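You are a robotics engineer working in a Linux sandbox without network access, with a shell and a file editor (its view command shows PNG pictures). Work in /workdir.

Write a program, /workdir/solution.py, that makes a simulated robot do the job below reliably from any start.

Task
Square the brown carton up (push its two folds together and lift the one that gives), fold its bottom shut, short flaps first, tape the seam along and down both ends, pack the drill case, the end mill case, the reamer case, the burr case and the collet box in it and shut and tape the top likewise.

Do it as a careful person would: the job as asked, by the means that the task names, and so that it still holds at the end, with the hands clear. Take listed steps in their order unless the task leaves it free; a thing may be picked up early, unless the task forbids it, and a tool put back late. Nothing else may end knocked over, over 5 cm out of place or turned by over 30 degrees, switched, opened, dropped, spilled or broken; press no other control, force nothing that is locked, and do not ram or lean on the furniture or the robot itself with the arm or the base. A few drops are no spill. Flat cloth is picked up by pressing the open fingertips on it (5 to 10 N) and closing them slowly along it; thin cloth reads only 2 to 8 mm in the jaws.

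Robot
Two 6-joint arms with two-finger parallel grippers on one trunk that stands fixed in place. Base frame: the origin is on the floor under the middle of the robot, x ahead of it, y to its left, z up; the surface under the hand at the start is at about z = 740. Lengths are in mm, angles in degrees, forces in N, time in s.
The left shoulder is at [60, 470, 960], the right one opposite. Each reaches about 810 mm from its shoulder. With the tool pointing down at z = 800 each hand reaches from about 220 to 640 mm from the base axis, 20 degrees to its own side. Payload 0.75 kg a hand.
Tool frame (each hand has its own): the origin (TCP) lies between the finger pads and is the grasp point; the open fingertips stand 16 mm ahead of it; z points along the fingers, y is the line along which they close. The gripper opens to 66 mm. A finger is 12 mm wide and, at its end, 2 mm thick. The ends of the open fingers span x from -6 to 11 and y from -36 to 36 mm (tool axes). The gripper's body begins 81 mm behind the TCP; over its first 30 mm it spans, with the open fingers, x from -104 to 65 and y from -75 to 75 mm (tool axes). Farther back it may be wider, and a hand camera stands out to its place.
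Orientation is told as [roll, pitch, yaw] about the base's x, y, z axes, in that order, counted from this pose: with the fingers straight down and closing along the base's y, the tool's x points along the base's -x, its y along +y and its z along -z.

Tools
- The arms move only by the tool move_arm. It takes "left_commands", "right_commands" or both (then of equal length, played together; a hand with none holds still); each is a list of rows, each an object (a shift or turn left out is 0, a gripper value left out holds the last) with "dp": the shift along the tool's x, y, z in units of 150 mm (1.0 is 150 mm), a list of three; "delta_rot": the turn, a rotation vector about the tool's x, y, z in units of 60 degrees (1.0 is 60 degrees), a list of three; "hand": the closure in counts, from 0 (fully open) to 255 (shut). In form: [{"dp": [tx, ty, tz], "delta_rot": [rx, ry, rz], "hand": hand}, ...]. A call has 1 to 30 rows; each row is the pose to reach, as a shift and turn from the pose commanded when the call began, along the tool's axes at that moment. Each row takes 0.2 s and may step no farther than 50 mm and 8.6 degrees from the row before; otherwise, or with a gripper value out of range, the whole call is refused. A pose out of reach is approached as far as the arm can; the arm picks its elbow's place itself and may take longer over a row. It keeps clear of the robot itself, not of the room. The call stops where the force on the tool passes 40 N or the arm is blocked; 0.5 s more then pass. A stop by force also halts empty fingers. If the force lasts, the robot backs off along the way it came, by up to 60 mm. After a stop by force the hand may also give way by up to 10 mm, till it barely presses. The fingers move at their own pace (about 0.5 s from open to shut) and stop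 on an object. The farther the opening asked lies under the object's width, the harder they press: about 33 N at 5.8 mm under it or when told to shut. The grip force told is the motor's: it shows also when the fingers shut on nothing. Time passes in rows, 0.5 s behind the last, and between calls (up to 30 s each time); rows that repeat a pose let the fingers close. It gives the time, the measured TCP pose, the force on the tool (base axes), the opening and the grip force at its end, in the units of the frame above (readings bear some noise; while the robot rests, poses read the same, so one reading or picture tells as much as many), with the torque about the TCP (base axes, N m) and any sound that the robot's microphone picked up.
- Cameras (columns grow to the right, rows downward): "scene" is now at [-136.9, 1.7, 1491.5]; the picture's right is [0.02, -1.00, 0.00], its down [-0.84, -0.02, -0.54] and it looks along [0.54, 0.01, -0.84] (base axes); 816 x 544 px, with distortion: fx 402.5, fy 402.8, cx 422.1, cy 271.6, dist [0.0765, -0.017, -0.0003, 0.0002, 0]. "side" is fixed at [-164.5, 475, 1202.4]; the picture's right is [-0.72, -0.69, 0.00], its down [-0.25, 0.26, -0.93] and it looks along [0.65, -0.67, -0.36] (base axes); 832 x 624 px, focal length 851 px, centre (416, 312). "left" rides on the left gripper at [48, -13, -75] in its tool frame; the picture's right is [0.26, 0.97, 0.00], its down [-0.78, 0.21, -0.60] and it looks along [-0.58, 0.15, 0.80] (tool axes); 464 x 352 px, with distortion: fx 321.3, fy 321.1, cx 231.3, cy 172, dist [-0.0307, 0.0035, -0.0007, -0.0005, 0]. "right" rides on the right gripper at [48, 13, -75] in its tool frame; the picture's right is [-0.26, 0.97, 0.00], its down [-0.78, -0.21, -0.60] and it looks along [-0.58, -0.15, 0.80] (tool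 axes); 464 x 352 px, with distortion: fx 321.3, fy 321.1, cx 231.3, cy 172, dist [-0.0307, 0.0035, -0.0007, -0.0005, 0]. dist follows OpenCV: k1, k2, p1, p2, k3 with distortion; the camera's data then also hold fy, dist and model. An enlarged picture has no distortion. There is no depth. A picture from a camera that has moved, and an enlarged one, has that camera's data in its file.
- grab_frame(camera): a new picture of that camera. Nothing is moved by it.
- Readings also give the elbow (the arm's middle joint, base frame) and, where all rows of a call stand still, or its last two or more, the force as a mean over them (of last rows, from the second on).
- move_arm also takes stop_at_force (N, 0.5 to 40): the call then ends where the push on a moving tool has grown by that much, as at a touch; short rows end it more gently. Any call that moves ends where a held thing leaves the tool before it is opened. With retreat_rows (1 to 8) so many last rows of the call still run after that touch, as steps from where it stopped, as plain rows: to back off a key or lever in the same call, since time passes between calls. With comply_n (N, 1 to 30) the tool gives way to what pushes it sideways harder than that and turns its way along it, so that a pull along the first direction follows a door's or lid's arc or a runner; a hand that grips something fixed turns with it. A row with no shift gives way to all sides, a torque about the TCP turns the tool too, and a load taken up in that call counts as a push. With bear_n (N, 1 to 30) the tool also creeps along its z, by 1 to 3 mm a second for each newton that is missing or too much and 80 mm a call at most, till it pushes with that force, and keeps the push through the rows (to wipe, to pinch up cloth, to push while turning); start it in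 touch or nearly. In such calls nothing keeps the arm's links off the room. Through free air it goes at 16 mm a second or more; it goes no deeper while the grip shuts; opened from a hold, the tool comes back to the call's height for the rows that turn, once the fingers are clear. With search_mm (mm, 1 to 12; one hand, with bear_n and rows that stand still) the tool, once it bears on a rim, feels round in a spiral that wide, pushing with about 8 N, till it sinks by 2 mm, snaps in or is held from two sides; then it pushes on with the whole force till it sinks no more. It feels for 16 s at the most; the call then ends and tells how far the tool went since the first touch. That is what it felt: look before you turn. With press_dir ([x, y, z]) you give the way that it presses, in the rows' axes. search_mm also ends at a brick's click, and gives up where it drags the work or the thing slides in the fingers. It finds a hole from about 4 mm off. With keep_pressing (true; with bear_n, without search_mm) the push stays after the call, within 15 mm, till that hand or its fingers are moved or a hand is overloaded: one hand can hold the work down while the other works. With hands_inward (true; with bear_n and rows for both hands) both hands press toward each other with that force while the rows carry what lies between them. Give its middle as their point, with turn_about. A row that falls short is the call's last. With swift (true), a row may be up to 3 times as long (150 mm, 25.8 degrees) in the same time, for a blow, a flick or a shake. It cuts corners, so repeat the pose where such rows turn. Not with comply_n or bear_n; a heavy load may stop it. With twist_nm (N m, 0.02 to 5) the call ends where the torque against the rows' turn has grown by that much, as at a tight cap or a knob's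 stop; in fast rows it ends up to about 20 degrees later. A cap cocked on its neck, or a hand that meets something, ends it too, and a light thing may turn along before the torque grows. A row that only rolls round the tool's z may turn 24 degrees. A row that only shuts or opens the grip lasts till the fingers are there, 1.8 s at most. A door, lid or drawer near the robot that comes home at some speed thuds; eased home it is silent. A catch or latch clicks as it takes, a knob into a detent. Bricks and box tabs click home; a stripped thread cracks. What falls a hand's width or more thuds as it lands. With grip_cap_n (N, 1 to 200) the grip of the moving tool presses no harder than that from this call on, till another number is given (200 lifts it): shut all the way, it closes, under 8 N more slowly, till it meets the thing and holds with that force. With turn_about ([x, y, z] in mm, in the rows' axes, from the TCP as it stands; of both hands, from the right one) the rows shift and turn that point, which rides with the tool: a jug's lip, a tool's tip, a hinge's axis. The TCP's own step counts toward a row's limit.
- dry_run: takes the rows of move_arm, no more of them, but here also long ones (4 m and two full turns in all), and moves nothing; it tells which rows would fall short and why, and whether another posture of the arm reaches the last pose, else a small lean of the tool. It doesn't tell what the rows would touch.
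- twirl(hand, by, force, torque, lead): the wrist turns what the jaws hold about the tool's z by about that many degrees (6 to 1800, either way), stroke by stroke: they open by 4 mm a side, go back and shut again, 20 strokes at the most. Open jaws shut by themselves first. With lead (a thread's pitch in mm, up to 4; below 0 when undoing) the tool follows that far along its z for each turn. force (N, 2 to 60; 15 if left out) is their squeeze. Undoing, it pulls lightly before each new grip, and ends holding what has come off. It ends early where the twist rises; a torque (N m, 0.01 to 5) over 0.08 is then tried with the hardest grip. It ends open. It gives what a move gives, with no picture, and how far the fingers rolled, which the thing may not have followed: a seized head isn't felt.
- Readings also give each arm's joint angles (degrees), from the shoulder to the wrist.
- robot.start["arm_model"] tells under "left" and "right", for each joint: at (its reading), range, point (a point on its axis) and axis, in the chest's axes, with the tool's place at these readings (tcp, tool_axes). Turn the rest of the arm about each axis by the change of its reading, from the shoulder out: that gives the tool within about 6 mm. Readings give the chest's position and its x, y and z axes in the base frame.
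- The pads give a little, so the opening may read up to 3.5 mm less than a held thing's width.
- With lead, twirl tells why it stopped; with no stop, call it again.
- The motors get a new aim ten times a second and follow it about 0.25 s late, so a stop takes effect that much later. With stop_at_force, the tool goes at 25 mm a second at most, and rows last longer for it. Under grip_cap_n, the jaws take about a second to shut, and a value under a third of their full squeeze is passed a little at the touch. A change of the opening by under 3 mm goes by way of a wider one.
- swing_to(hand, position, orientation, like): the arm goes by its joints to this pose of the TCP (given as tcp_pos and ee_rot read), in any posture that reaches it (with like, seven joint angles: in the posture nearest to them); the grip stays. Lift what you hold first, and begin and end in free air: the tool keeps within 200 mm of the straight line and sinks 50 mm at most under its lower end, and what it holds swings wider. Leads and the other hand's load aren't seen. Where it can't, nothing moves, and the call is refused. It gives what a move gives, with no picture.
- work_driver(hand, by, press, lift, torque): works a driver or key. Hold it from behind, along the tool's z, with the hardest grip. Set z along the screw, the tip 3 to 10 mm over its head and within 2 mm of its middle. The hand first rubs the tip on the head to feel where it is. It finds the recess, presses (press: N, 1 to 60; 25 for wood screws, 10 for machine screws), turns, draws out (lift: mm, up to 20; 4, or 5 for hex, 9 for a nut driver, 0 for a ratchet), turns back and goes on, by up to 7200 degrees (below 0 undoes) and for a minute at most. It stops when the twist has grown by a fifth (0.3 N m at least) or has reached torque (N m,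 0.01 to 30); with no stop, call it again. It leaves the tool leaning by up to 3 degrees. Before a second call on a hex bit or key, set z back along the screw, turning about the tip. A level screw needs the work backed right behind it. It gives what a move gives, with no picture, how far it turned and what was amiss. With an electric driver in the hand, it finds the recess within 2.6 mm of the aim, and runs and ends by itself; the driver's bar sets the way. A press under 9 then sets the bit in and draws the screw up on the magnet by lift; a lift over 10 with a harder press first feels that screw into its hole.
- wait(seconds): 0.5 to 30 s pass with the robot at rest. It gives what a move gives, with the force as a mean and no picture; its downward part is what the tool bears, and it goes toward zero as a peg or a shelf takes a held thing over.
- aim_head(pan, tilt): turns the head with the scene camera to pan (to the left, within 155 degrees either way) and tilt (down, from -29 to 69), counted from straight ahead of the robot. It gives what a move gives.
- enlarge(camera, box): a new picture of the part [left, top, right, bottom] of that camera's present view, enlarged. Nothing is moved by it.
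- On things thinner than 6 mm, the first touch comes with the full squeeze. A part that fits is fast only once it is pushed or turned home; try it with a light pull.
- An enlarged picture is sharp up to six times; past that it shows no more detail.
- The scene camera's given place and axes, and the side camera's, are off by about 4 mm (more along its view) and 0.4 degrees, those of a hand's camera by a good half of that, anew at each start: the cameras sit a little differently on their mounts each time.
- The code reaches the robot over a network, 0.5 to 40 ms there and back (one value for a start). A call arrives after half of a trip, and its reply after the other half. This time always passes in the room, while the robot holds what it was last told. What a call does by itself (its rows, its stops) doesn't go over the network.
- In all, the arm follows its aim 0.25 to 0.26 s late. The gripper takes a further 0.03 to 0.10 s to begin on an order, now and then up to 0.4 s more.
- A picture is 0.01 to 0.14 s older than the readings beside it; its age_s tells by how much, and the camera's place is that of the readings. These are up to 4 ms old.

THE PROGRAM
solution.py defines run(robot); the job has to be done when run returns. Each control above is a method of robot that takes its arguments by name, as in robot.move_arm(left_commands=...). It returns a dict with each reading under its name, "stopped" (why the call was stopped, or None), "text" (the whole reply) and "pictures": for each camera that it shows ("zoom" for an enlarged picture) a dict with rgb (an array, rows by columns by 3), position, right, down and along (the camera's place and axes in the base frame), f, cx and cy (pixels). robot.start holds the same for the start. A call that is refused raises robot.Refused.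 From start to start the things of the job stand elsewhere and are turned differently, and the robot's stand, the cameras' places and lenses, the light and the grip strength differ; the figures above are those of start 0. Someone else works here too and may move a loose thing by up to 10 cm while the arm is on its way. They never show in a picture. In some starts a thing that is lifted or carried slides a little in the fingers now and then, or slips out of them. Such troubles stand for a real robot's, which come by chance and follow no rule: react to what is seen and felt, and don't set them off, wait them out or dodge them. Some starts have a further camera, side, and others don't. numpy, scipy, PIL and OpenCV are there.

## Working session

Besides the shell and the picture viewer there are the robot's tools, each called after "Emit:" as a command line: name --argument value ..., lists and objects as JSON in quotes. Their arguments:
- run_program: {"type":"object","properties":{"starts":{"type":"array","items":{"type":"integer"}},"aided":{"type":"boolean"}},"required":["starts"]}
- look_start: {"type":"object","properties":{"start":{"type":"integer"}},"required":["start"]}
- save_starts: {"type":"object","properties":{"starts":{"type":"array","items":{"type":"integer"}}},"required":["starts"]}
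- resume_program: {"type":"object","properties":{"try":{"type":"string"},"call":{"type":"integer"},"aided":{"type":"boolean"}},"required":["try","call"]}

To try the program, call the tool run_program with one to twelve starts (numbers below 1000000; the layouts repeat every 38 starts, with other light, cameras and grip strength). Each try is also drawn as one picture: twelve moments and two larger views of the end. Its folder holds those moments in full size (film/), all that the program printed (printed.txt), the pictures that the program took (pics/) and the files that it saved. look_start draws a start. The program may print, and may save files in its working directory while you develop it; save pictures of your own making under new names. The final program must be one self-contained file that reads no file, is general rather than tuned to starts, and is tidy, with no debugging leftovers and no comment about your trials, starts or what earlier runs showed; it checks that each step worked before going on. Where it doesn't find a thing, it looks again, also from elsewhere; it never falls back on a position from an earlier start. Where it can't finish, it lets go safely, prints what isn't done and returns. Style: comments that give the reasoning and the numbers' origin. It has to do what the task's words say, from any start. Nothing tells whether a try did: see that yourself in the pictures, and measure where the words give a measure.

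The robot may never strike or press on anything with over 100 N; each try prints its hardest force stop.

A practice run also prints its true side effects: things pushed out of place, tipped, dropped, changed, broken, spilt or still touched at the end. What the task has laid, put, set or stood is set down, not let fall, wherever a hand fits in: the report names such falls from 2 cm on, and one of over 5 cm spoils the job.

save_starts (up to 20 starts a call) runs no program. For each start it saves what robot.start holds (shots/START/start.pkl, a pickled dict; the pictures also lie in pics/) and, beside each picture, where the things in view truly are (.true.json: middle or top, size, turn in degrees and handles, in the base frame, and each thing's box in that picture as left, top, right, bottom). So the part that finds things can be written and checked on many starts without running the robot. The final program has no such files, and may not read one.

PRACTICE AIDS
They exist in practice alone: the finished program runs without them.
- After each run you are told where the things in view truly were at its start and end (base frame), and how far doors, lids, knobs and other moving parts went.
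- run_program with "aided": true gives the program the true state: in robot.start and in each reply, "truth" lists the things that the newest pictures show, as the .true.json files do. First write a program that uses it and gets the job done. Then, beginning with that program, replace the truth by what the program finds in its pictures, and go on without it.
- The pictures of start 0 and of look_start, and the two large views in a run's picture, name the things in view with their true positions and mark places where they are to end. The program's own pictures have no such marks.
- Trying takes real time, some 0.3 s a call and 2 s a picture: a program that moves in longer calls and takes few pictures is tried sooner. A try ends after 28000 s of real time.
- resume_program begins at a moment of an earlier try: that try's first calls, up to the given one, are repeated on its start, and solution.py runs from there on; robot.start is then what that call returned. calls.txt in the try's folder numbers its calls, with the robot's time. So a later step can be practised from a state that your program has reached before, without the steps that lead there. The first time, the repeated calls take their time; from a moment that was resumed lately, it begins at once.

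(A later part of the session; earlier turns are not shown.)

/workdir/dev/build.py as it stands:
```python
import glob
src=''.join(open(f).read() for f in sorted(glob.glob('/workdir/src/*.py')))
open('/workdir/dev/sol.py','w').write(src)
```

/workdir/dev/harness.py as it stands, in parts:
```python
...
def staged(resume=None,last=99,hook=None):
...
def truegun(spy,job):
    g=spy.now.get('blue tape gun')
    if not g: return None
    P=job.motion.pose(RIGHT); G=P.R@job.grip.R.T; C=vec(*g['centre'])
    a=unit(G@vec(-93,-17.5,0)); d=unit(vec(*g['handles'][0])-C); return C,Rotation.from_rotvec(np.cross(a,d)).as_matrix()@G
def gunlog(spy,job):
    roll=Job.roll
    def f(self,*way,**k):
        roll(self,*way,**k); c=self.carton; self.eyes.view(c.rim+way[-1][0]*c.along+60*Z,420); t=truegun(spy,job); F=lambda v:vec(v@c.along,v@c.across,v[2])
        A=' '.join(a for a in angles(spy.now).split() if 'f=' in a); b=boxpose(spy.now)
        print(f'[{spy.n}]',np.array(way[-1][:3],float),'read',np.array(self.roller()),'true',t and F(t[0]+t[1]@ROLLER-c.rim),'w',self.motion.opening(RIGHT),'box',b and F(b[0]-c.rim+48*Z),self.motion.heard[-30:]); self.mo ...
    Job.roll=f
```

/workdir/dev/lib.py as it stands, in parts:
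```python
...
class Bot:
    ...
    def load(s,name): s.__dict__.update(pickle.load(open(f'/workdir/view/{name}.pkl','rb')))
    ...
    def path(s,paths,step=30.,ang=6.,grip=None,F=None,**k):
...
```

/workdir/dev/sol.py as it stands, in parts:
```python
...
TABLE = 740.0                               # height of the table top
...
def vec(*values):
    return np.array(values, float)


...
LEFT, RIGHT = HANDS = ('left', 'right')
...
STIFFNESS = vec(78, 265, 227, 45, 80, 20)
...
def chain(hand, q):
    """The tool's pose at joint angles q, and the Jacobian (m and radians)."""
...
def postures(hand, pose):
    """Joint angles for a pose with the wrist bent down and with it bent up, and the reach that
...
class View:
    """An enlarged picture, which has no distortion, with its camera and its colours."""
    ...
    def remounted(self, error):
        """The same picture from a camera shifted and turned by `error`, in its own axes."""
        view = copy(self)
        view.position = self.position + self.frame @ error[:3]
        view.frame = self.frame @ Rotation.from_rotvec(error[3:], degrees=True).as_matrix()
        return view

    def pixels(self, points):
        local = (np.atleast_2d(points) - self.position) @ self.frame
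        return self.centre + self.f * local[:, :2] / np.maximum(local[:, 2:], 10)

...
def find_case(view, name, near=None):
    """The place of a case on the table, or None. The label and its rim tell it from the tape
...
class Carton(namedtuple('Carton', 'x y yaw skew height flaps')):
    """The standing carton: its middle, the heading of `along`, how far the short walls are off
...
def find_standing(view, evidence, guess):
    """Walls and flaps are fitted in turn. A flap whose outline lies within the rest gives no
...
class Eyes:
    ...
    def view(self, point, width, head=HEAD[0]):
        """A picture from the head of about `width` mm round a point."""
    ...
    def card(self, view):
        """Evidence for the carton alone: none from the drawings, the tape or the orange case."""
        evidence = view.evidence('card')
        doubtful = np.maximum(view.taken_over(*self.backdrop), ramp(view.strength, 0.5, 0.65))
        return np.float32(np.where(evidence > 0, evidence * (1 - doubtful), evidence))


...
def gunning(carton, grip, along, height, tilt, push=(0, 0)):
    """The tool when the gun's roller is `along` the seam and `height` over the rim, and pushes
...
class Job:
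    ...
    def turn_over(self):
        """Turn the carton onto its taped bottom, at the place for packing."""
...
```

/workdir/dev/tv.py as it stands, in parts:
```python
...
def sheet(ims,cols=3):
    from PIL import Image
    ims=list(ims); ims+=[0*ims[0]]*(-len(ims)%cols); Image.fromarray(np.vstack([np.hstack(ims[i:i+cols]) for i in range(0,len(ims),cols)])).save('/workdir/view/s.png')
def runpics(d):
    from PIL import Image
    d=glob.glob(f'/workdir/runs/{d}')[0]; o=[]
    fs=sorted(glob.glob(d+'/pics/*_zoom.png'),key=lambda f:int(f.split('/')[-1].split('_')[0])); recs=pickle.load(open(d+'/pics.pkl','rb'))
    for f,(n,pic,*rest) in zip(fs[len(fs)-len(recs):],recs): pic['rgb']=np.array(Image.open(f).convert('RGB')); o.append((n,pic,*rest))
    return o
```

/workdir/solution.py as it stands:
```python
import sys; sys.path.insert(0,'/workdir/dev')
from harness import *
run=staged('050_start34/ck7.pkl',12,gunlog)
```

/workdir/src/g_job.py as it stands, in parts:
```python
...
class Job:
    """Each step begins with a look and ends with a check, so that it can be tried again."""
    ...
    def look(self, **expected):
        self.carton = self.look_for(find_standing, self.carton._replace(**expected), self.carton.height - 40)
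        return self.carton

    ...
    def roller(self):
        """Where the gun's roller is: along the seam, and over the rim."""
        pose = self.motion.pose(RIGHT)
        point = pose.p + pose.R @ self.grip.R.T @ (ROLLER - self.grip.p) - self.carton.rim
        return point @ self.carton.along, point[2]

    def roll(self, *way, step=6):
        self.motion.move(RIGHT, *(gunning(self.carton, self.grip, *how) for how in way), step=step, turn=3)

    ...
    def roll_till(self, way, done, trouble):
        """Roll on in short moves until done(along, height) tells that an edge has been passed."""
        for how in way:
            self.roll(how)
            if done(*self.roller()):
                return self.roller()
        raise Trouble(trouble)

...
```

View /workdir/view/s.png

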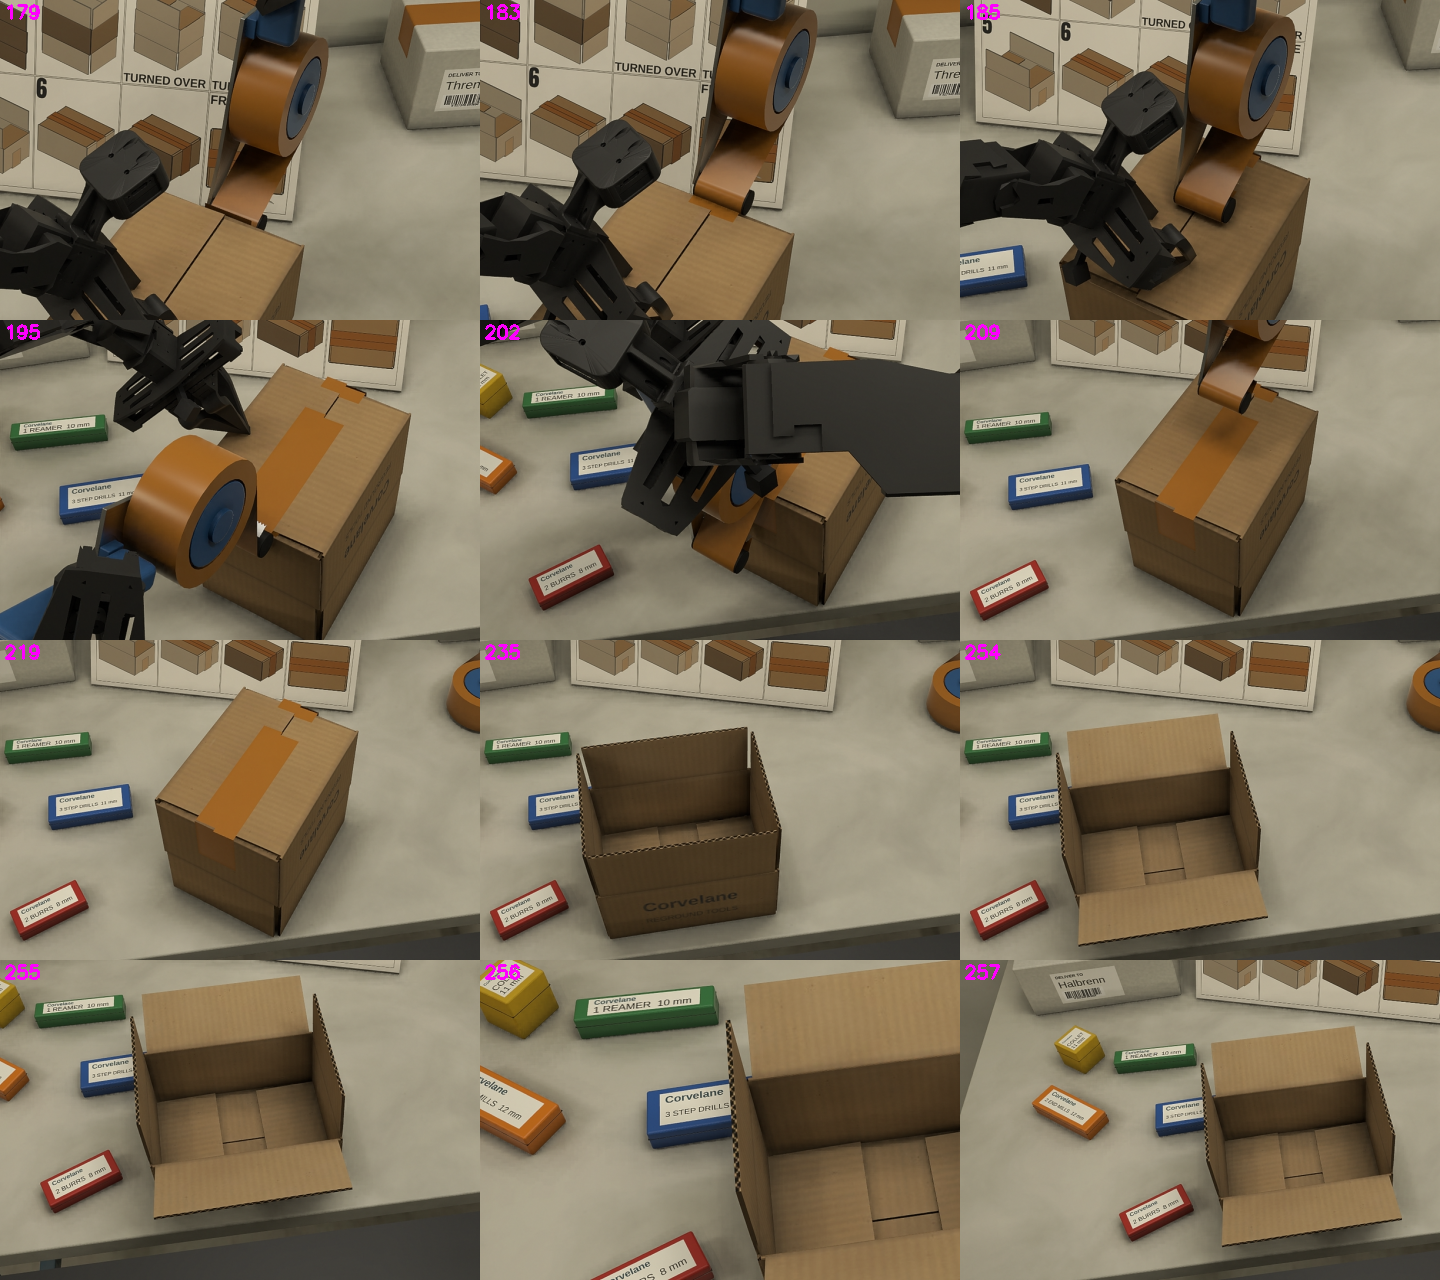

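```bash
cd /workdir; cat > dev/ed.py <<'E'
import subprocess
def sub(f,a,b):
    f='/workdir/src/'+f; s=open(f).read(); assert s.count(a)==1,(f,a,s.count(a)); open(f,'w').write(s.replace(a,b))
def between(f,a,b,new):
    """replace from marker a up to (not including) marker b"""
    f='/workdir/src/'+f; s=open(f).read(); assert s.count(a)==1,(f,a,s.count(a)); i=s.index(a); j=s.index(b,i+1) if b else len(s); open(f,'w').write(s[:i]+new+s[j:])
def build(): subprocess.run(['python3','/workdir/dev/build.py'],cwd='/workdir')
def dev(line): open('/workdir/solution.py','w').write("import sys; sys.path.insert(0,'/workdir/dev')\nfrom harness import *\n"+line+'\n')
E
cd dev; python3 - <<'E'
from ed import *
between('g_job.py',"        wall = self.roller()[0]\n","        along, level = self.roller()\n        if along < -45",'''        self.roll((-116, 2, 282, (6, 3)), (-115, 14, 282, (5, 2)), (-109, 18, 281, (4, 0)),
                  (-99, 16, 280, (4, -3)), (-88, 14, 279, (4, -5)), step=3)
        self.roll((-20, 14, 276, (3, -7)))
''')
between('g_job.py',"        carton, layout = self.look(), self.layout\n","        room, hand, grasp = layout.packing",'''        carton, layout = self.look(), self.layout
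        point = vec(*layout.cases[name][:2], TABLE)
        seen = find_case(self.eyes.view(point, 400), name, point)
        if seen is not None:                # else the carton hides it from the head
            layout.cases[name] = seen
''')
build(); dev("run=staged('050_start34/ck7.pkl',18,gunlog)")
E
```

```text
(no output)
```

Emit:
resume_program --try "050_start34" --call 171 --aided true

```text
start 34: the program ran to its end; ended at 479 s after 47 calls; force stops 0; side effects: none; picture: runs/053_start34/film.png
truly, at the start (base frame, mm): brown carton middle [416.0, -64.0, 742.0], turned -77.0 degrees; drill case middle [472.0, 144.0, 751.0], turned -87.0 degrees; brown carton inside top [375.0, -74.0, 818.0], turned -77.0 degrees; end mill case middle [502.0, 323.0, 752.0], turned -127.0 degrees; reamer case middle [638.0, 231.0, 753.0], turned 14.0 degrees; burr case middle [320.0, 191.0, 750.0], turned -66.0 degrees; collet box middle [614.0, 320.0, 764.0], turned -37.0 degrees; brown carton left bottom flap middle [330.0, -58.0, 748.0], turned to 0.0 degrees (shut 90.0, open 0.0); brown carton front bottom flap middle [332.0, -84.0, 742.0], turned to 0.0 degrees (shut 90.0, open 0.0); brown carton back bottom flap middle [366.0, -230.0, 751.0], turned to 0.0 degrees (shut 90.0, open 0.0); brown carton left wall middle [411.0, -40.0, 748.0], turned to 2.0 degrees (shut 90.0, open 0.0); brown carton back wall middle [450.0, -210.0, 751.0], turned to 178.0 degrees (shut 90.0, open 0.0); brown carton left top flap middle [491.0, -21.0, 748.0], turned to 0.0 degrees (shut 90.0, open 0.0); brown carton front top flap middle [500.0, -45.0, 742.0], turned to 0.0 degrees (shut 90.0, open 0.0); brown carton back top flap middle [534.0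, -191.0, 751.0], turned to 0.0 degrees (shut 90.0, open 0.0)
truly, at the end (base frame, mm): brown carton middle [330.0, -138.0, 864.0], turned -36.0 degrees; drill case middle [472.0, 144.0, 751.0], turned -87.0 degrees; brown carton inside top [374.0, -76.0, 906.0], turned -36.0 degrees; end mill case middle [502.0, 323.0, 752.0], turned -127.0 degrees; reamer case middle [589.0, 206.0, 753.0], turned -90.0 degrees; burr case middle [320.0, 191.0, 750.0], turned -66.0 degrees; collet box middle [614.0, 320.0, 764.0], turned -37.0 degrees; brown carton front bottom flap middle [352.0, -107.0, 912.0], turned to 90.2 degrees (shut 90.0, open 0.0); brown carton right bottom flap middle [429.0, -113.0, 907.0], turned to 91.7 degrees (shut 90.0, open 0.0); brown carton right wall middle [459.0, -136.0, 864.0], turned to 88.1 degrees (shut 90.0, open 0.0); brown carton back bottom flap middle [401.0, -47.0, 912.0], turned to 90.4 degrees (shut 90.0, open 0.0)
truly, parts that move: brown carton left bottom flap turns from 90 (shut) to 0 (open) degrees: 0 at the start, 0 to 92.4 on the way, 92.3 at the end; brown carton front bottom flap turns from 90 (shut) to 0 (open) degrees: 0 at the start, 0 to 90.4 on the way, 90.2 at the end; brown carton back bottom flap turns from 90 (shut) to 0 (open) degrees: 0 at the start, 0 to 90.4 on the way, 90.4 at the end; brown carton left wall turns from 90 (shut) to 0 (open) degrees: 2 at the start, 2 to 88.1 on the way, 88.1 at the end; brown carton back wall turns from 90 (shut) to 0 (open) degrees: 178 at the start, 91.9 to 178 on the way, 91.9 at the end; brown carton left top flap turns from 90 (shut) to 0 (open) degrees: 0 at the start, 0 to 0 on the way, 0 at the end; brown carton front top flap turns from 90 (shut) to 0 (open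) degrees: 0 at the start, 0 to 0.2 on the way, 0.2 at the end; brown carton back top flap turns from 90 (shut) to 0 (open) degrees: 0 at the start, 0 to 1.7 on the way, 1.7 at the end
```

```bash
cd /workdir; cut -c1-200 runs/053*/log.txt
```

```text
[176] [-150.  -50.  282.] read [-141.9  -50. ] true [-143.9   -5.   -51.8] w 21.7 box [ 4.3  0.2 -0.1] 
  [178] NOTE heard: rip None
[179] [-116.  -15.  282.] read [-98.6  -9.7] true [-111.7   -5.1  -15.4] w 22.1 box [ 4.7  0.4 -0.1] heard: rip
  [180] NOTE heard: rip, rip None
[181] [-88.  14. 279.] read [-66.3  15.6] true [-70.3  -0.3  13.3] w 21.5 box [ 4.7  0.4 -0.1] heard: rip, rip
  [182] NOTE heard: rip, rip None
[183] [-20.  14. 276.] read [-7.6 14.5] true [-9.3  6.1 14.2] w 21.5 box [ 4.7  0.4 -0.1] heard: rip, rip
  [184] NOTE heard: rip None
  [187] NOTE heard: rip, rip, rip None
  [188] NOTE heard: rip, rip None
[189] [ 80.   14.5 208. ] read [93.4 11.4] true [94.4  0.6 13.3] w 21.5 box [ 5.5  0.2 -0.2] : rip, rip, ripheard: rip, rip
[191] [ 97.   11.4 208. ] read [116.9   2.6] true [118.6   4.1   4. ] w 21.5 box [ 5.5  0.2 -0.2] 
[193] [120.9 -12.6 208. ] read [116.1 -12.4] true [120.9   2.4 -14.9] w 21.8 box [ 5.6  0.2 -0.2] 
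  [194] NOTE heard: snap, rip None
[195] [116.1 -54.6 208. ] read [111.9 -50.7] true [121.8   2.2 -59.2] w 22.3 box [ 5.6  0.2 -0.2] heard: snap, rip
  [196] NOTE heard: snap None
[198] [146.9 -50.7 250. ] read [141.6 -41.2] true [163.1  -1.6 -43.8] w 23.1 box [ 5.4 -0.1 -0.2] heard: snap
[200] [150.  60. 255.] read [146.3  67.8] true [163.9  -1.7  67.6] w 23.0 box [ 5.4 -0.2 -0.2] 
[204] [  0.  70. 275.] read [-4.9 76.1] true [-4.4  0.2 70.5] w 21.9 box [ 8.7 -3.3 -0.2] 
== [205] 8 tape[] t=445 cpu=4 heard 
    [330.0, -138.0, 864.0] -36.0 90 bbf=90.4 bw=91.9 fbf=90.2 ftf=0.2 lbf=92.3 lw=88.1 rbf=91.7 rw=88.1
    true [376.5 -77.1 863.8] yaw -35.6 up [ 0.  0. -1.] th 88.1 | seen [381.2 -85.1 140.9  -4.3 912.   70.   70.    0.    0. ]
== [215] 9 return_gun[] t=470 cpu=5 heard 
    [330.0, -138.0, 864.0] -36.0 90 bbf=90.4 bw=91.9 fbf=90.2 lbf=92.3 lw=88.1
    true [376.7 -77.1 864. ] yaw -35.5 up [ 0. -0. -1.] th 88.1 | seen [381.2 -85.1 140.9  -4.3 912.   70.   70.    0.    0. ]
  [217] NOTE left hand out of reach, approached as far as the arm can: row 26 (row 26: the arm can't take that pose from this posture None
Traceback (most recent call last):
  File "/workdir/dev/harness.py", line 60, in run
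    try: step(*args)
         ~~~~^^^^^^^
  File "/workdir/dev/sol.py", line 1737, in turn_over
    way = route(self.approach(self.look, lambda carton: by_hand(route(carton)), {LEFT: 60, RIGHT: 0}))
                ~~~~~~~~~~~~~^^^^^^^^^^^^^^^^^^^^^^^^^^^^^^^^^^^^^^^^^^^^^^^^^^^^^^^^^^^^^^^^^^^^^^^^
  File "/workdir/dev/sol.py", line 1407, in approach
    self.motion.begin(route(found), jaws)
    ~~~~~~~~~~~~~~~~~^^^^^^^^^^^^^^^^^^^^
sol.Trouble: a pose was out of reach
== [218] FAILED t=478 cpu=7 heard 
    [330.0, -138.0, 864.0] -36.0 90 bbf=90.4 fbf=90.2 rbf=91.7 rw=88.1
    true [376.3 -76.9 864. ] yaw -35.6 up [-0.  0. -1.] th 88.1 | seen [378.3 -78.4 144.9  -5.  912.   90.   95.   90.   90. ]
```

```bash
cd /workdir/dev; cat > q.py <<'E'
"""q.py RUN n n n ... [-c cols]: chosen zoom pictures"""
from tv import *
a=sys.argv[2:]; cols=3
if '-c' in a: cols=int(a[a.index('-c')+1]); a=a[:a.index('-c')]
P={n:p for n,p,*_ in runpics(sys.argv[1])}; ims=[]; w=min(640,1440//cols)
for n in map(int,a):
    n=min(P,key=lambda k:abs(k-n)); im=cv2.resize(P[n]['rgb'],(w,w*2//3),interpolation=cv2.INTER_AREA); cv2.putText(im,str(n),(4,18),0,.6,(255,0,255),2); ims.append(im)
sheet(ims,cols)
E
rm -f ../view/s.png; python3 q.py 053_start34 181 189 191 193 195 215; tail -3 ../runs/053_start34/calls.txt | cut -c1-300; grep -n "take that pose" -r ../runs/053_start34/*.txt | cut -c1-600
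```

```text
216 469.9 s enlarge
217 478.4 s move_arm
218 478.5 s enlarge
../runs/053_start34/log.txt:26:  [217] NOTE left hand out of reach, approached as far as the arm can: row 26 (row 26: the arm can't take that pose from this posture None
```

View /workdir/view/s.png

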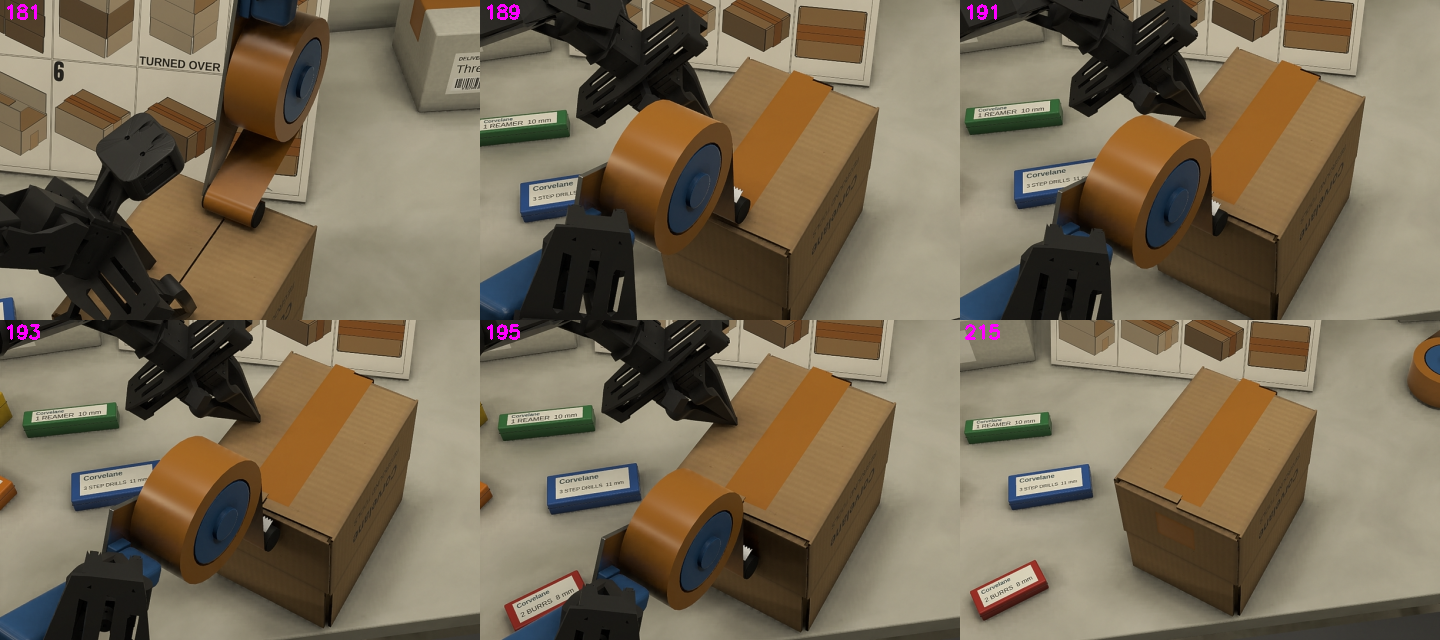

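```bash
cd /workdir/dev; cat > t11.py <<'E'
from tv import *
job=pickle.load(open('../runs/053_start34/ck9.pkl','rb'))[2]; m=job.motion
c=Carton(378.3,-78.4,144.9,-5,912,(90,)*4); job.look=lambda **k:c
def glide(routes,jaws=None):
    for h,r in routes.items(): print(h,m.arms[h].q,'zero',m.arms[h].zero,'bias',m.arms[h].bias); print(np.array(r))
    raise SystemExit
m.glide=glide
for t in (282,208):
  for a,h in((-116,0),(110,0)):
    P=gunning(c,job.grip,a,h,t,(1,0)); q=postures(RIGHT,P)[0][0]; J=chain(RIGHT,q)[1]; W=np.array([gunning(c,job.grip,a,h,t,f).push for f in((1,0),(0,1))]); print(t,a,q,(1000*W@J@np.diag(1/STIFFNESS)@J.T@W.T).ravel())
job.turn_over()
E
python3 t11.py
```

```text
282 -116 [ 21.2  21.9  60.7  30.2  71.6 -32.6] [6.6 0.9 0.9 2.1]
282 110 [50.2  5.4 84.2 15.4 53.6 -5.6] [6.6 1.  1.  2.2]
208 -116 [ 76.   16.1  98.1 -76.7  63.5  35.1] [ 4.4 -1.3 -1.3  3.6]
208 110 [ 99.   40.7  56.7 -68.1  89.8  26. ] [ 4.4 -1.2 -1.2  3.3]
left [ 18.  -15.  100.   35.4  56.3  27.6] zero [-0.1 -0.2 -0.1  1.1 -0.9  0.4] bias [-0.1  0.2 -0.5 -0.4  0.5  0.4]
[[ 18.  -15.  100.   35.4  56.3  27.6]
 [ 18.  -15.  100.   35.4  56.3  27.6]
 [ 18.  -15.  100.  126.1  30.   80.9]
 [ 18.  -15.  100.  126.1 -42.1  80.9]
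 [ 81.8 -15.  100.  126.1 -42.1  80.9]
 [ 81.8   6.3 108.4 126.1 -42.1  80.9]]
right [-10.  -15.  100.  156.4  34.3   9.4] zero [-0.8 -0.3 -0.1  1.5  0.9 -1.3] bias [ 0.4  0.9 -0.1  0.  -0.4  0.3]
[[ -10.   -15.   100.   156.4   34.3    9.4]
 [ -10.   -15.   100.   156.4   34.3    9.4]
 [ -10.   -15.   100.    65.8   96.7 -105.9]
 [  12.3  -15.   100.    65.8   96.7 -105.9]
 [  12.3   44.9   57.2   65.8   96.7 -105.9]]
```

```bash
cd /workdir/dev; python3 - <<'E'
from ed import *
between('g_job.py',"        along, _ = self.roll_till(","        self.roll((150, 60, 255), step=20)",'''        for along in range(84, 150, 4):
            self.roll((along, level, 208, (3, -7)))
            if self.roller()[1] < level - 7:
                break
        for k,h in enumerate(range(8, 70, 6)):
            self.roll((along, level - h, 208, (max(-2, 1 - 1.5 * k), -6)))
        along, height = self.roller()
        for tilt in range(212, 251, 5):
            self.roll((along, height, tilt, (-7, -1)))
        self.roll((along + 35, height, 250))
''')
build(); dev('''def hook(spy,job):
    gunlog(spy,job); roll=Job.roll
    def f(self,*way,**k):
        roll(self,*way,**k); c=self.carton; t=truegun(spy,job)
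        if t: print('      tilt %.0f'%(np.degrees(np.arctan2(t[1][2,0],t[1][:,0]@c.along))%360),end='')
        if way[-1][0]>78:
            v=View(spy.start['pictures']['side'],vec(0,0,255)) if 'side' in spy.start['pictures'] else S
            p=v.pixels(c.rim+110*c.along-20*Z)[0]; spy.enlarge(camera='side',box=[int(x) for x in (p[0]-105,p[1]-70,p[0]+105,p[1]+70)])
    global S; S=View(spy.grab_frame(camera='side')['pictures']['side'],vec(0,0,255)); Job.roll=f
run=staged('050_start34/ck7.pkl',8,hook)''')
E
```

```text
(no output)
```

Emit:
resume_program --try "050_start34" --call 171 --aided true

```text
start 34: the program ran to its end; ended at 462 s after 106 calls; force stops 0; side effects: pk gun is still touched; picture: runs/054_start34/film.png
truly, at the start (base frame, mm): brown carton middle [416.0, -64.0, 742.0], turned -77.0 degrees; drill case middle [472.0, 144.0, 751.0], turned -87.0 degrees; brown carton inside top [375.0, -74.0, 818.0], turned -77.0 degrees; end mill case middle [502.0, 323.0, 752.0], turned -127.0 degrees; reamer case middle [638.0, 231.0, 753.0], turned 14.0 degrees; burr case middle [320.0, 191.0, 750.0], turned -66.0 degrees; collet box middle [614.0, 320.0, 764.0], turned -37.0 degrees; brown carton left bottom flap middle [330.0, -58.0, 748.0], turned to 0.0 degrees (shut 90.0, open 0.0); brown carton front bottom flap middle [332.0, -84.0, 742.0], turned to 0.0 degrees (shut 90.0, open 0.0); brown carton back bottom flap middle [366.0, -230.0, 751.0], turned to 0.0 degrees (shut 90.0, open 0.0); brown carton left wall middle [411.0, -40.0, 748.0], turned to 2.0 degrees (shut 90.0, open 0.0); brown carton back wall middle [450.0, -210.0, 751.0], turned to 178.0 degrees (shut 90.0, open 0.0); brown carton left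 top flap middle [491.0, -21.0, 748.0], turned to 0.0 degrees (shut 90.0, open 0.0); brown carton front top flap middle [500.0, -45.0, 742.0], turned to 0.0 degrees (shut 90.0, open 0.0); brown carton back top flap middle [534.0, -191.0, 751.0], turned to 0.0 degrees (shut 90.0, open 0.0)
truly, at the end (base frame, mm): brown carton middle [331.0, -137.0, 864.0], turned -35.0 degrees; drill case middle [472.0, 144.0, 751.0], turned -87.0 degrees; brown carton inside top [375.0, -75.0, 906.0], turned -35.0 degrees; end mill case middle [502.0, 323.0, 752.0], turned -127.0 degrees; reamer case middle [589.0, 206.0, 753.0], turned -90.0 degrees; burr case middle [320.0, 191.0, 750.0], turned -66.0 degrees; collet box middle [614.0, 320.0, 764.0], turned -37.0 degrees; blue tape gun middle [431.0, -126.0, 1115.0], turned 126.0 degrees; brown carton right bottom flap middle [429.0, -112.0, 907.0], turned to 91.7 degrees (shut 90.0, open 0.0); brown carton front bottom flap middle [353.0, -106.0, 912.0], turned to 90.3 degrees (shut 90.0, open 0.0); brown carton back bottom flap middle [401.0, -46.0, 912.0], turned to 90.4 degrees (shut 90.0, open 0.0); brown carton left bottom flap middle [324.0, -40.0, 907.0], turned to 92.3 degrees (shut 90.0, open 0.0); brown carton right wall middle [460.0, -135.0, 864.0], turned to 88.1 degrees (shut 90.0, open 0.0); brown carton back wall middle [423.0, -15.0, 864.0], turned to 91.9 degrees (shut 90.0, open 0.0); brown carton left wall middle [294.0, -17.0, 864.0], turned to 88.1 degrees (shut 90.0, open 0.0); brown carton front top flap middle [331.0, -137.0, 778.0], turned to 0.3 degrees (shut 90.0, open 0.0)
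truly, parts that move: brown carton left bottom flap turns from 90 (shut) to 0 (open) degrees: 0 at the start, 0 to 92.4 on the way, 92.3 at the end; brown carton front bottom flap turns from 90 (shut) to 0 (open) degrees: 0 at the start, 0 to 90.4 on the way, 90.3 at the end; brown carton back bottom flap turns from 90 (shut) to 0 (open) degrees: 0 at the start, 0 to 90.4 on the way, 90.4 at the end; brown carton left wall turns from 90 (shut) to 0 (open) degrees: 2 at the start, 2 to 88.1 on the way, 88.1 at the end; brown carton back wall turns from 90 (shut) to 0 (open) degrees: 178 at the start, 91.9 to 178 on the way, 91.9 at the end; brown carton left top flap turns from 90 (shut) to 0 (open) degrees: 0 at the start, 0 to 0 on the way, 0 at the end; brown carton front top flap turns from 90 (shut) to 0 (open) degrees: 0 at the start, 0 to 0.3 on the way, 0.3 at the end; brown carton back top flap turns from 90 (shut) to 0 (open) degrees: 0 at the start, 0 to 2 on the way, 2 at the end
```

```bash
cd /workdir; grep -v NOTE runs/054*/log.txt | cut -c1-150 
```

```text
[177] [-150.  -50.  282.] read [-140.   -50.3] true [-142.4   -7.2  -51.2] w 21.7 box [ 4.3  0.2 -0.1] 
[180] [-116.  -15.  282.] read [-99.1  -9.3] true [-110.1   -4.8  -14. ] w 22.1 box [ 4.7  0.4 -0.1] heard: rip
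[182] [-88.  14. 279.] read [-67.9  22. ] true [-65.9  -2.3  13.4] w 21.8 box [ 4.7  0.4 -0.1] heard: rip
[184] [-20.  14. 276.] read [-8.4 21.2] true [-6.7  1.9 13.5] w 21.8 box [ 4.7  0.4 -0.1] heard: rip, rip
[190] [ 80.   21.2 208. ] read [92.8 16.7] true [88.   1.7 14. ] w 21.8 box [ 5.3  0.3 -0.2] heard: rip, rip, ripheard: rip
[193] [ 84.   16.7 208. ] read [93.  16.5] true [89.9  3.4 12.2] w 21.8 box [ 5.4  0.3 -0.2] heard: rip
      tilt 209[196] [ 88.   16.7 208. ] read [97.2 16.1] true [93.4  2.4 12.2] w 21.8 box [ 5.4  0.3 -0.2] 
      tilt 209[199] [ 92.   16.7 208. ] read [101.2  16.9] true [97.6  1.7 12.2] w 21.8 box [ 5.4  0.3 -0.2] 
      tilt 209[202] [ 96.   16.7 208. ] read [106.5  16.4] true [104.2   0.8  12. ] w 21.8 box [ 5.4  0.3 -0.2] 
      tilt 209[205] [100.   16.7 208. ] read [111.6  16.2] true [109.7   0.9  11.3] w 21.8 box [ 5.4  0.3 -0.2] 
      tilt 209[208] [104.   16.7 208. ] read [121.6   8.1] true [118.9   2.9   2.9] w 21.8 box [ 5.3  0.2 -0.2] 
[211] [104.    8.7 208. ] read [122.2   6.2] true [118.5   3.    3. ] w 21.8 box [ 5.3  0.2 -0.2] heard: rip
      tilt 210[214] [104.    2.7 208. ] read [121.2  -5. ] true [120.2   4.5 -13.1] w 21.8 box [ 5.3  0.2 -0.2] 
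[217] [104.   -3.3 208. ] read [118.1 -10.9] true [120.1   2.1 -21.2] w 22.2 box [ 5.3  0.2 -0.2] heard: rip
      tilt 212[220] [104.   -9.3 208. ] read [117.2 -13.7] true [121.    1.9 -27. ] w 22.3 box [ 5.3  0.2 -0.2] 
      tilt 213[223] [104.  -15.3 208. ] read [117.  -19.7] true [121.    1.8 -33. ] w 22.3 box [ 5.2  0.1 -0.2] 
      tilt 213[226] [104.  -21.3 208. ] read [117.  -24.9] true [121.3   2.7 -38.3] w 22.3 box [ 5.2  0.1 -0.2] 
      tilt 214[229] [104.  -27.3 208. ] read [117.  -32.6] true [121.3   2.8 -45.3] w 22.3 box [ 5.2  0.1 -0.2] 
[232] [104.  -33.3 208. ] read [117.4 -38.8] true [121.3   2.5 -52.3] w 22.3 box [ 5.2  0.1 -0.2] heard: rip
      tilt 214[235] [104.  -39.3 208. ] read [117.  -46.5] true [121.7   1.6 -60.5] w 22.4 box [ 5.2  0.1 -0.2] 
      tilt 214[238] [104.  -45.3 208. ] read [116.8 -51.5] true [121.7   1.6 -66.5] w 22.4 box [ 5.2  0.1 -0.2] 
      tilt 214[241] [104.  -51.3 208. ] read [115.9 -57.5] true [121.3   2.8 -71.3] w 22.4 box [ 5.2  0.1 -0.2] 
      tilt 214[244] [115.9 -57.5 212. ] read [112.  -55.7] true [121.4  -2.8 -74.2] w 22.7 box [ 5.1  0.  -0.2] 
      tilt 217[247] [115.9 -57.5 217. ] read [110.7 -52. ] true [120.8  -2.7 -70. ] w 22.8 box [ 5.1  0.  -0.2] 
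      tilt 221[250] [115.9 -57.5 222. ] read [108.2 -52.4] true [121.5  -4.3 -70. ] w 22.8 box [ 5.1  0.  -0.2] 
      tilt 226[253] [115.9 -57.5 227. ] read [108.6 -47.5] true [123.   -4.1 -64.4] w 22.8 box [ 5.1  0.  -0.2] 
      tilt 231[256] [115.9 -57.5 232. ] read [111.6 -45.4] true [127.3  -0.4 -61.3] w 22.8 box [ 5.1  0.  -0.2] 
      tilt 236[259] [115.9 -57.5 237. ] read [115.4 -43.7] true [130.8  -2.5 -58.1] w 23.2 box [ 5.1  0.  -0.2] 
      tilt 241[262] [115.9 -57.5 242. ] read [117.2 -43. ] true [137.9  -0.1 -55.9] w 23.3 box [ 5.1  0.  -0.2] 
      tilt 247[265] [115.9 -57.5 247. ] read [120.1 -41. ] true [142.6  -0.7 -52.1] w 23.2 box [ 4.9 -0.1 -0.2] 
      tilt 252[268] [150.9 -57.5 250. ] read [144.3 -48.1] true [162.6  -6.8 -58.7] w 22.9 box [ 4.9 -0.1 -0.2] 
[271] [150.  60. 255.] read [144.4  67.5] true [162.1  -4.3  58.8] w 22.7 box [ 4.9 -0.1 -0.2] heard: snap
      tilt 259[276] [  0.  70. 275.] read [-8.5 74.9] true [-0.6 -3.1 67.4] w 22.0 box [ 9.  -4.5 -0.2] 
      tilt 276== [277] 8 tape[] t=462 cpu=8 heard 
    [331.0, -137.0, 864.0] -35.0 90 bbf=90.4 bw=91.9 fbf=90.3 ftf=0.3 lbf=92.3 lw=88.1 rbf=91.7 rw=88.1
    true [377.  -76.  863.8] yaw -35.3 up [ 0.  0. -1.] th 88.1 | seen [381.2 -85.1 140.9  -4.3 912.   70.   70.    0.    0. ]
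```

```bash
cd /workdir/dev; grep NOTE ../runs/054*/log.txt | tr '\n' ' ' | cut -c1-600; rm -f ../view/s.png; python3 q.py 054_start34 203 209 215 221 233 242 254 260 266 269 271 277 -c 4
```

```text
      tilt 283  [179] NOTE heard: rip None       tilt 280  [181] NOTE heard: rip None       tilt 282  [183] NOTE heard: rip, rip None       tilt 278  [188] NOTE heard: rip, rip, rip None   [189] NOTE heard: rip None       tilt 209  [192] NOTE heard: rip None       tilt 211  [210] NOTE heard: rip None       tilt 212  [216] NOTE heard: rip None       tilt 214  [231] NOTE heard: rip None       tilt 255  [270] NOTE heard: snap None 
```

View /workdir/view/s.png

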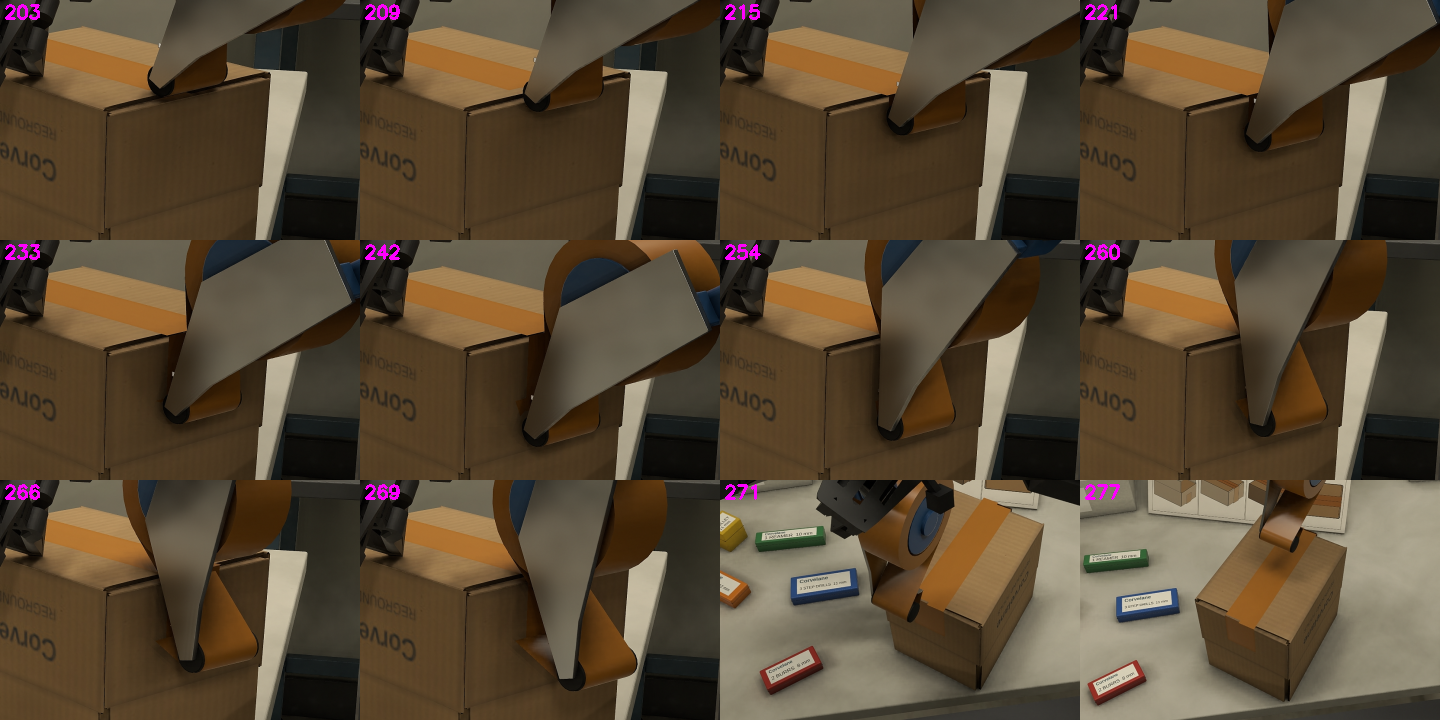

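```bash
cd /workdir/dev; cat > t12.py <<'E'
from tv import *
from harness import boxpose
ims=[]
for run,n in (('052_start34',209),('054_start34',277),('053_start34',215)):
    _,pic,now,_=[p for p in runpics(run) if p[0]==n][0]; job=pickle.load(open(f'../runs/{run}/ck8.pkl','rb'))[2]; v=View(pic,job.eyes.white).remounted(job.eyes.mounting)
    c=job.carton; c=find_standing(v,job.eyes.card(v),c._replace(flaps=(90,)*4)); print(c)
    # unrolled: rows = distance along the seam and down the end, columns = across
    s=np.arange(-110,200,.5); a=np.arange(-60,60,.5); S,A=np.meshgrid(s,a)
    P=c.rim+np.minimum(S,104)[...,None]*c.along+A[...,None]*c.across+(2-np.maximum(S-104,0))[...,None]*Z
    px=np.float32(v.pixels(P.reshape(-1,3))).reshape(*S.shape,2); im=cv2.remap(pic['rgb'],px,None,cv2.INTER_CUBIC)
    for k in range(0,100,10): cv2.line(im,(2*(214+k),0),(2*(214+k),10),(255,255,255))
    st=cv2.remap(v.strength,px,None,cv2.INTER_LINEAR); print(st[100:140].mean(0)[::20]*10); print(st[20:40].mean(0)[::20]*10)
    ims+=[im,np.dstack([np.uint8(np.clip(st,0,1)*255)]*3)]
sheet(ims,2)
E
rm -f ../view/s.png; python3 t12.py
```

```text
Carton(x=np.float64(377.5604926253346), y=np.float64(-79.23618114565855), yaw=np.float64(144.57987977808915), skew=np.float64(-5.074891906979067), height=912.0, flaps=(90, 95, 90, 90))
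[0.2 9.1 9.1 2.5 2.5 3.6 5.2 8.4 8.2 8.1 8.3 8.7 8.9 9.  8.9 9.  9.  8.9 8.8 8.6 8.5 8.3 6.9 5.8 5.7 5.6 5.5 5.6 4.  3.9 3.8]
[1.5 1.8 2.2 2.5 5.7 9.7 3.4 3.5 3.5 3.4 3.5 3.4 3.5 3.5 3.5 3.5 3.4 3.6 3.5 3.4 3.2 3.1 3.8 4.  4.1 4.  4.  3.9 3.9 3.9 3.7]
Carton(x=np.float64(379.1993204596179), y=np.float64(-77.47116072724188), yaw=np.float64(144.92722304328197), skew=np.float64(-4.968580077629044), height=912.0, flaps=(90, 95, 90, 95))
[0.6 6.4 6.8 4.6 2.6 4.6 7.2 8.2 8.1 8.  8.1 8.6 8.9 9.  9.  9.  9.  8.9 8.7 8.5 8.5 8.3 7.  5.8 5.7 5.7 5.6 5.6 4.  4.  3.8]
[2.1 1.7 2.1 2.5 6.6 9.2 7.7 3.5 3.5 3.4 3.5 3.4 3.5 3.5 3.5 3.5 3.5 3.6 3.5 3.4 3.2 3.1 3.8 4.  4.1 4.  4.  4.  3.8 3.9 3.7]
Carton(x=np.float64(377.84560241015026), y=np.float64(-78.15580141594052), yaw=np.float64(144.79428692125956), skew=np.float64(-5.187541126109101), height=912.0, flaps=(90, 95, 90, 90))
[0.2 8.4 8.9 8.9 8.9 8.9 8.9 8.9 9.  8.9 8.9 8.7 8.7 8.6 8.6 8.6 8.7 8.5 8.5 8.4 3.4 4.1 3.9 4.  5.8 5.6 5.4 5.6 4.  3.9 3.7]
[0.1 0.5 3.2 3.3 3.2 3.3 3.3 3.4 3.4 3.3 3.4 3.3 3.4 3.5 3.4 3.4 3.4 3.5 3.4 3.3 3.2 3.1 3.8 4.1 4.1 3.9 3.9 3.9 4.  3.8 3.8]
```

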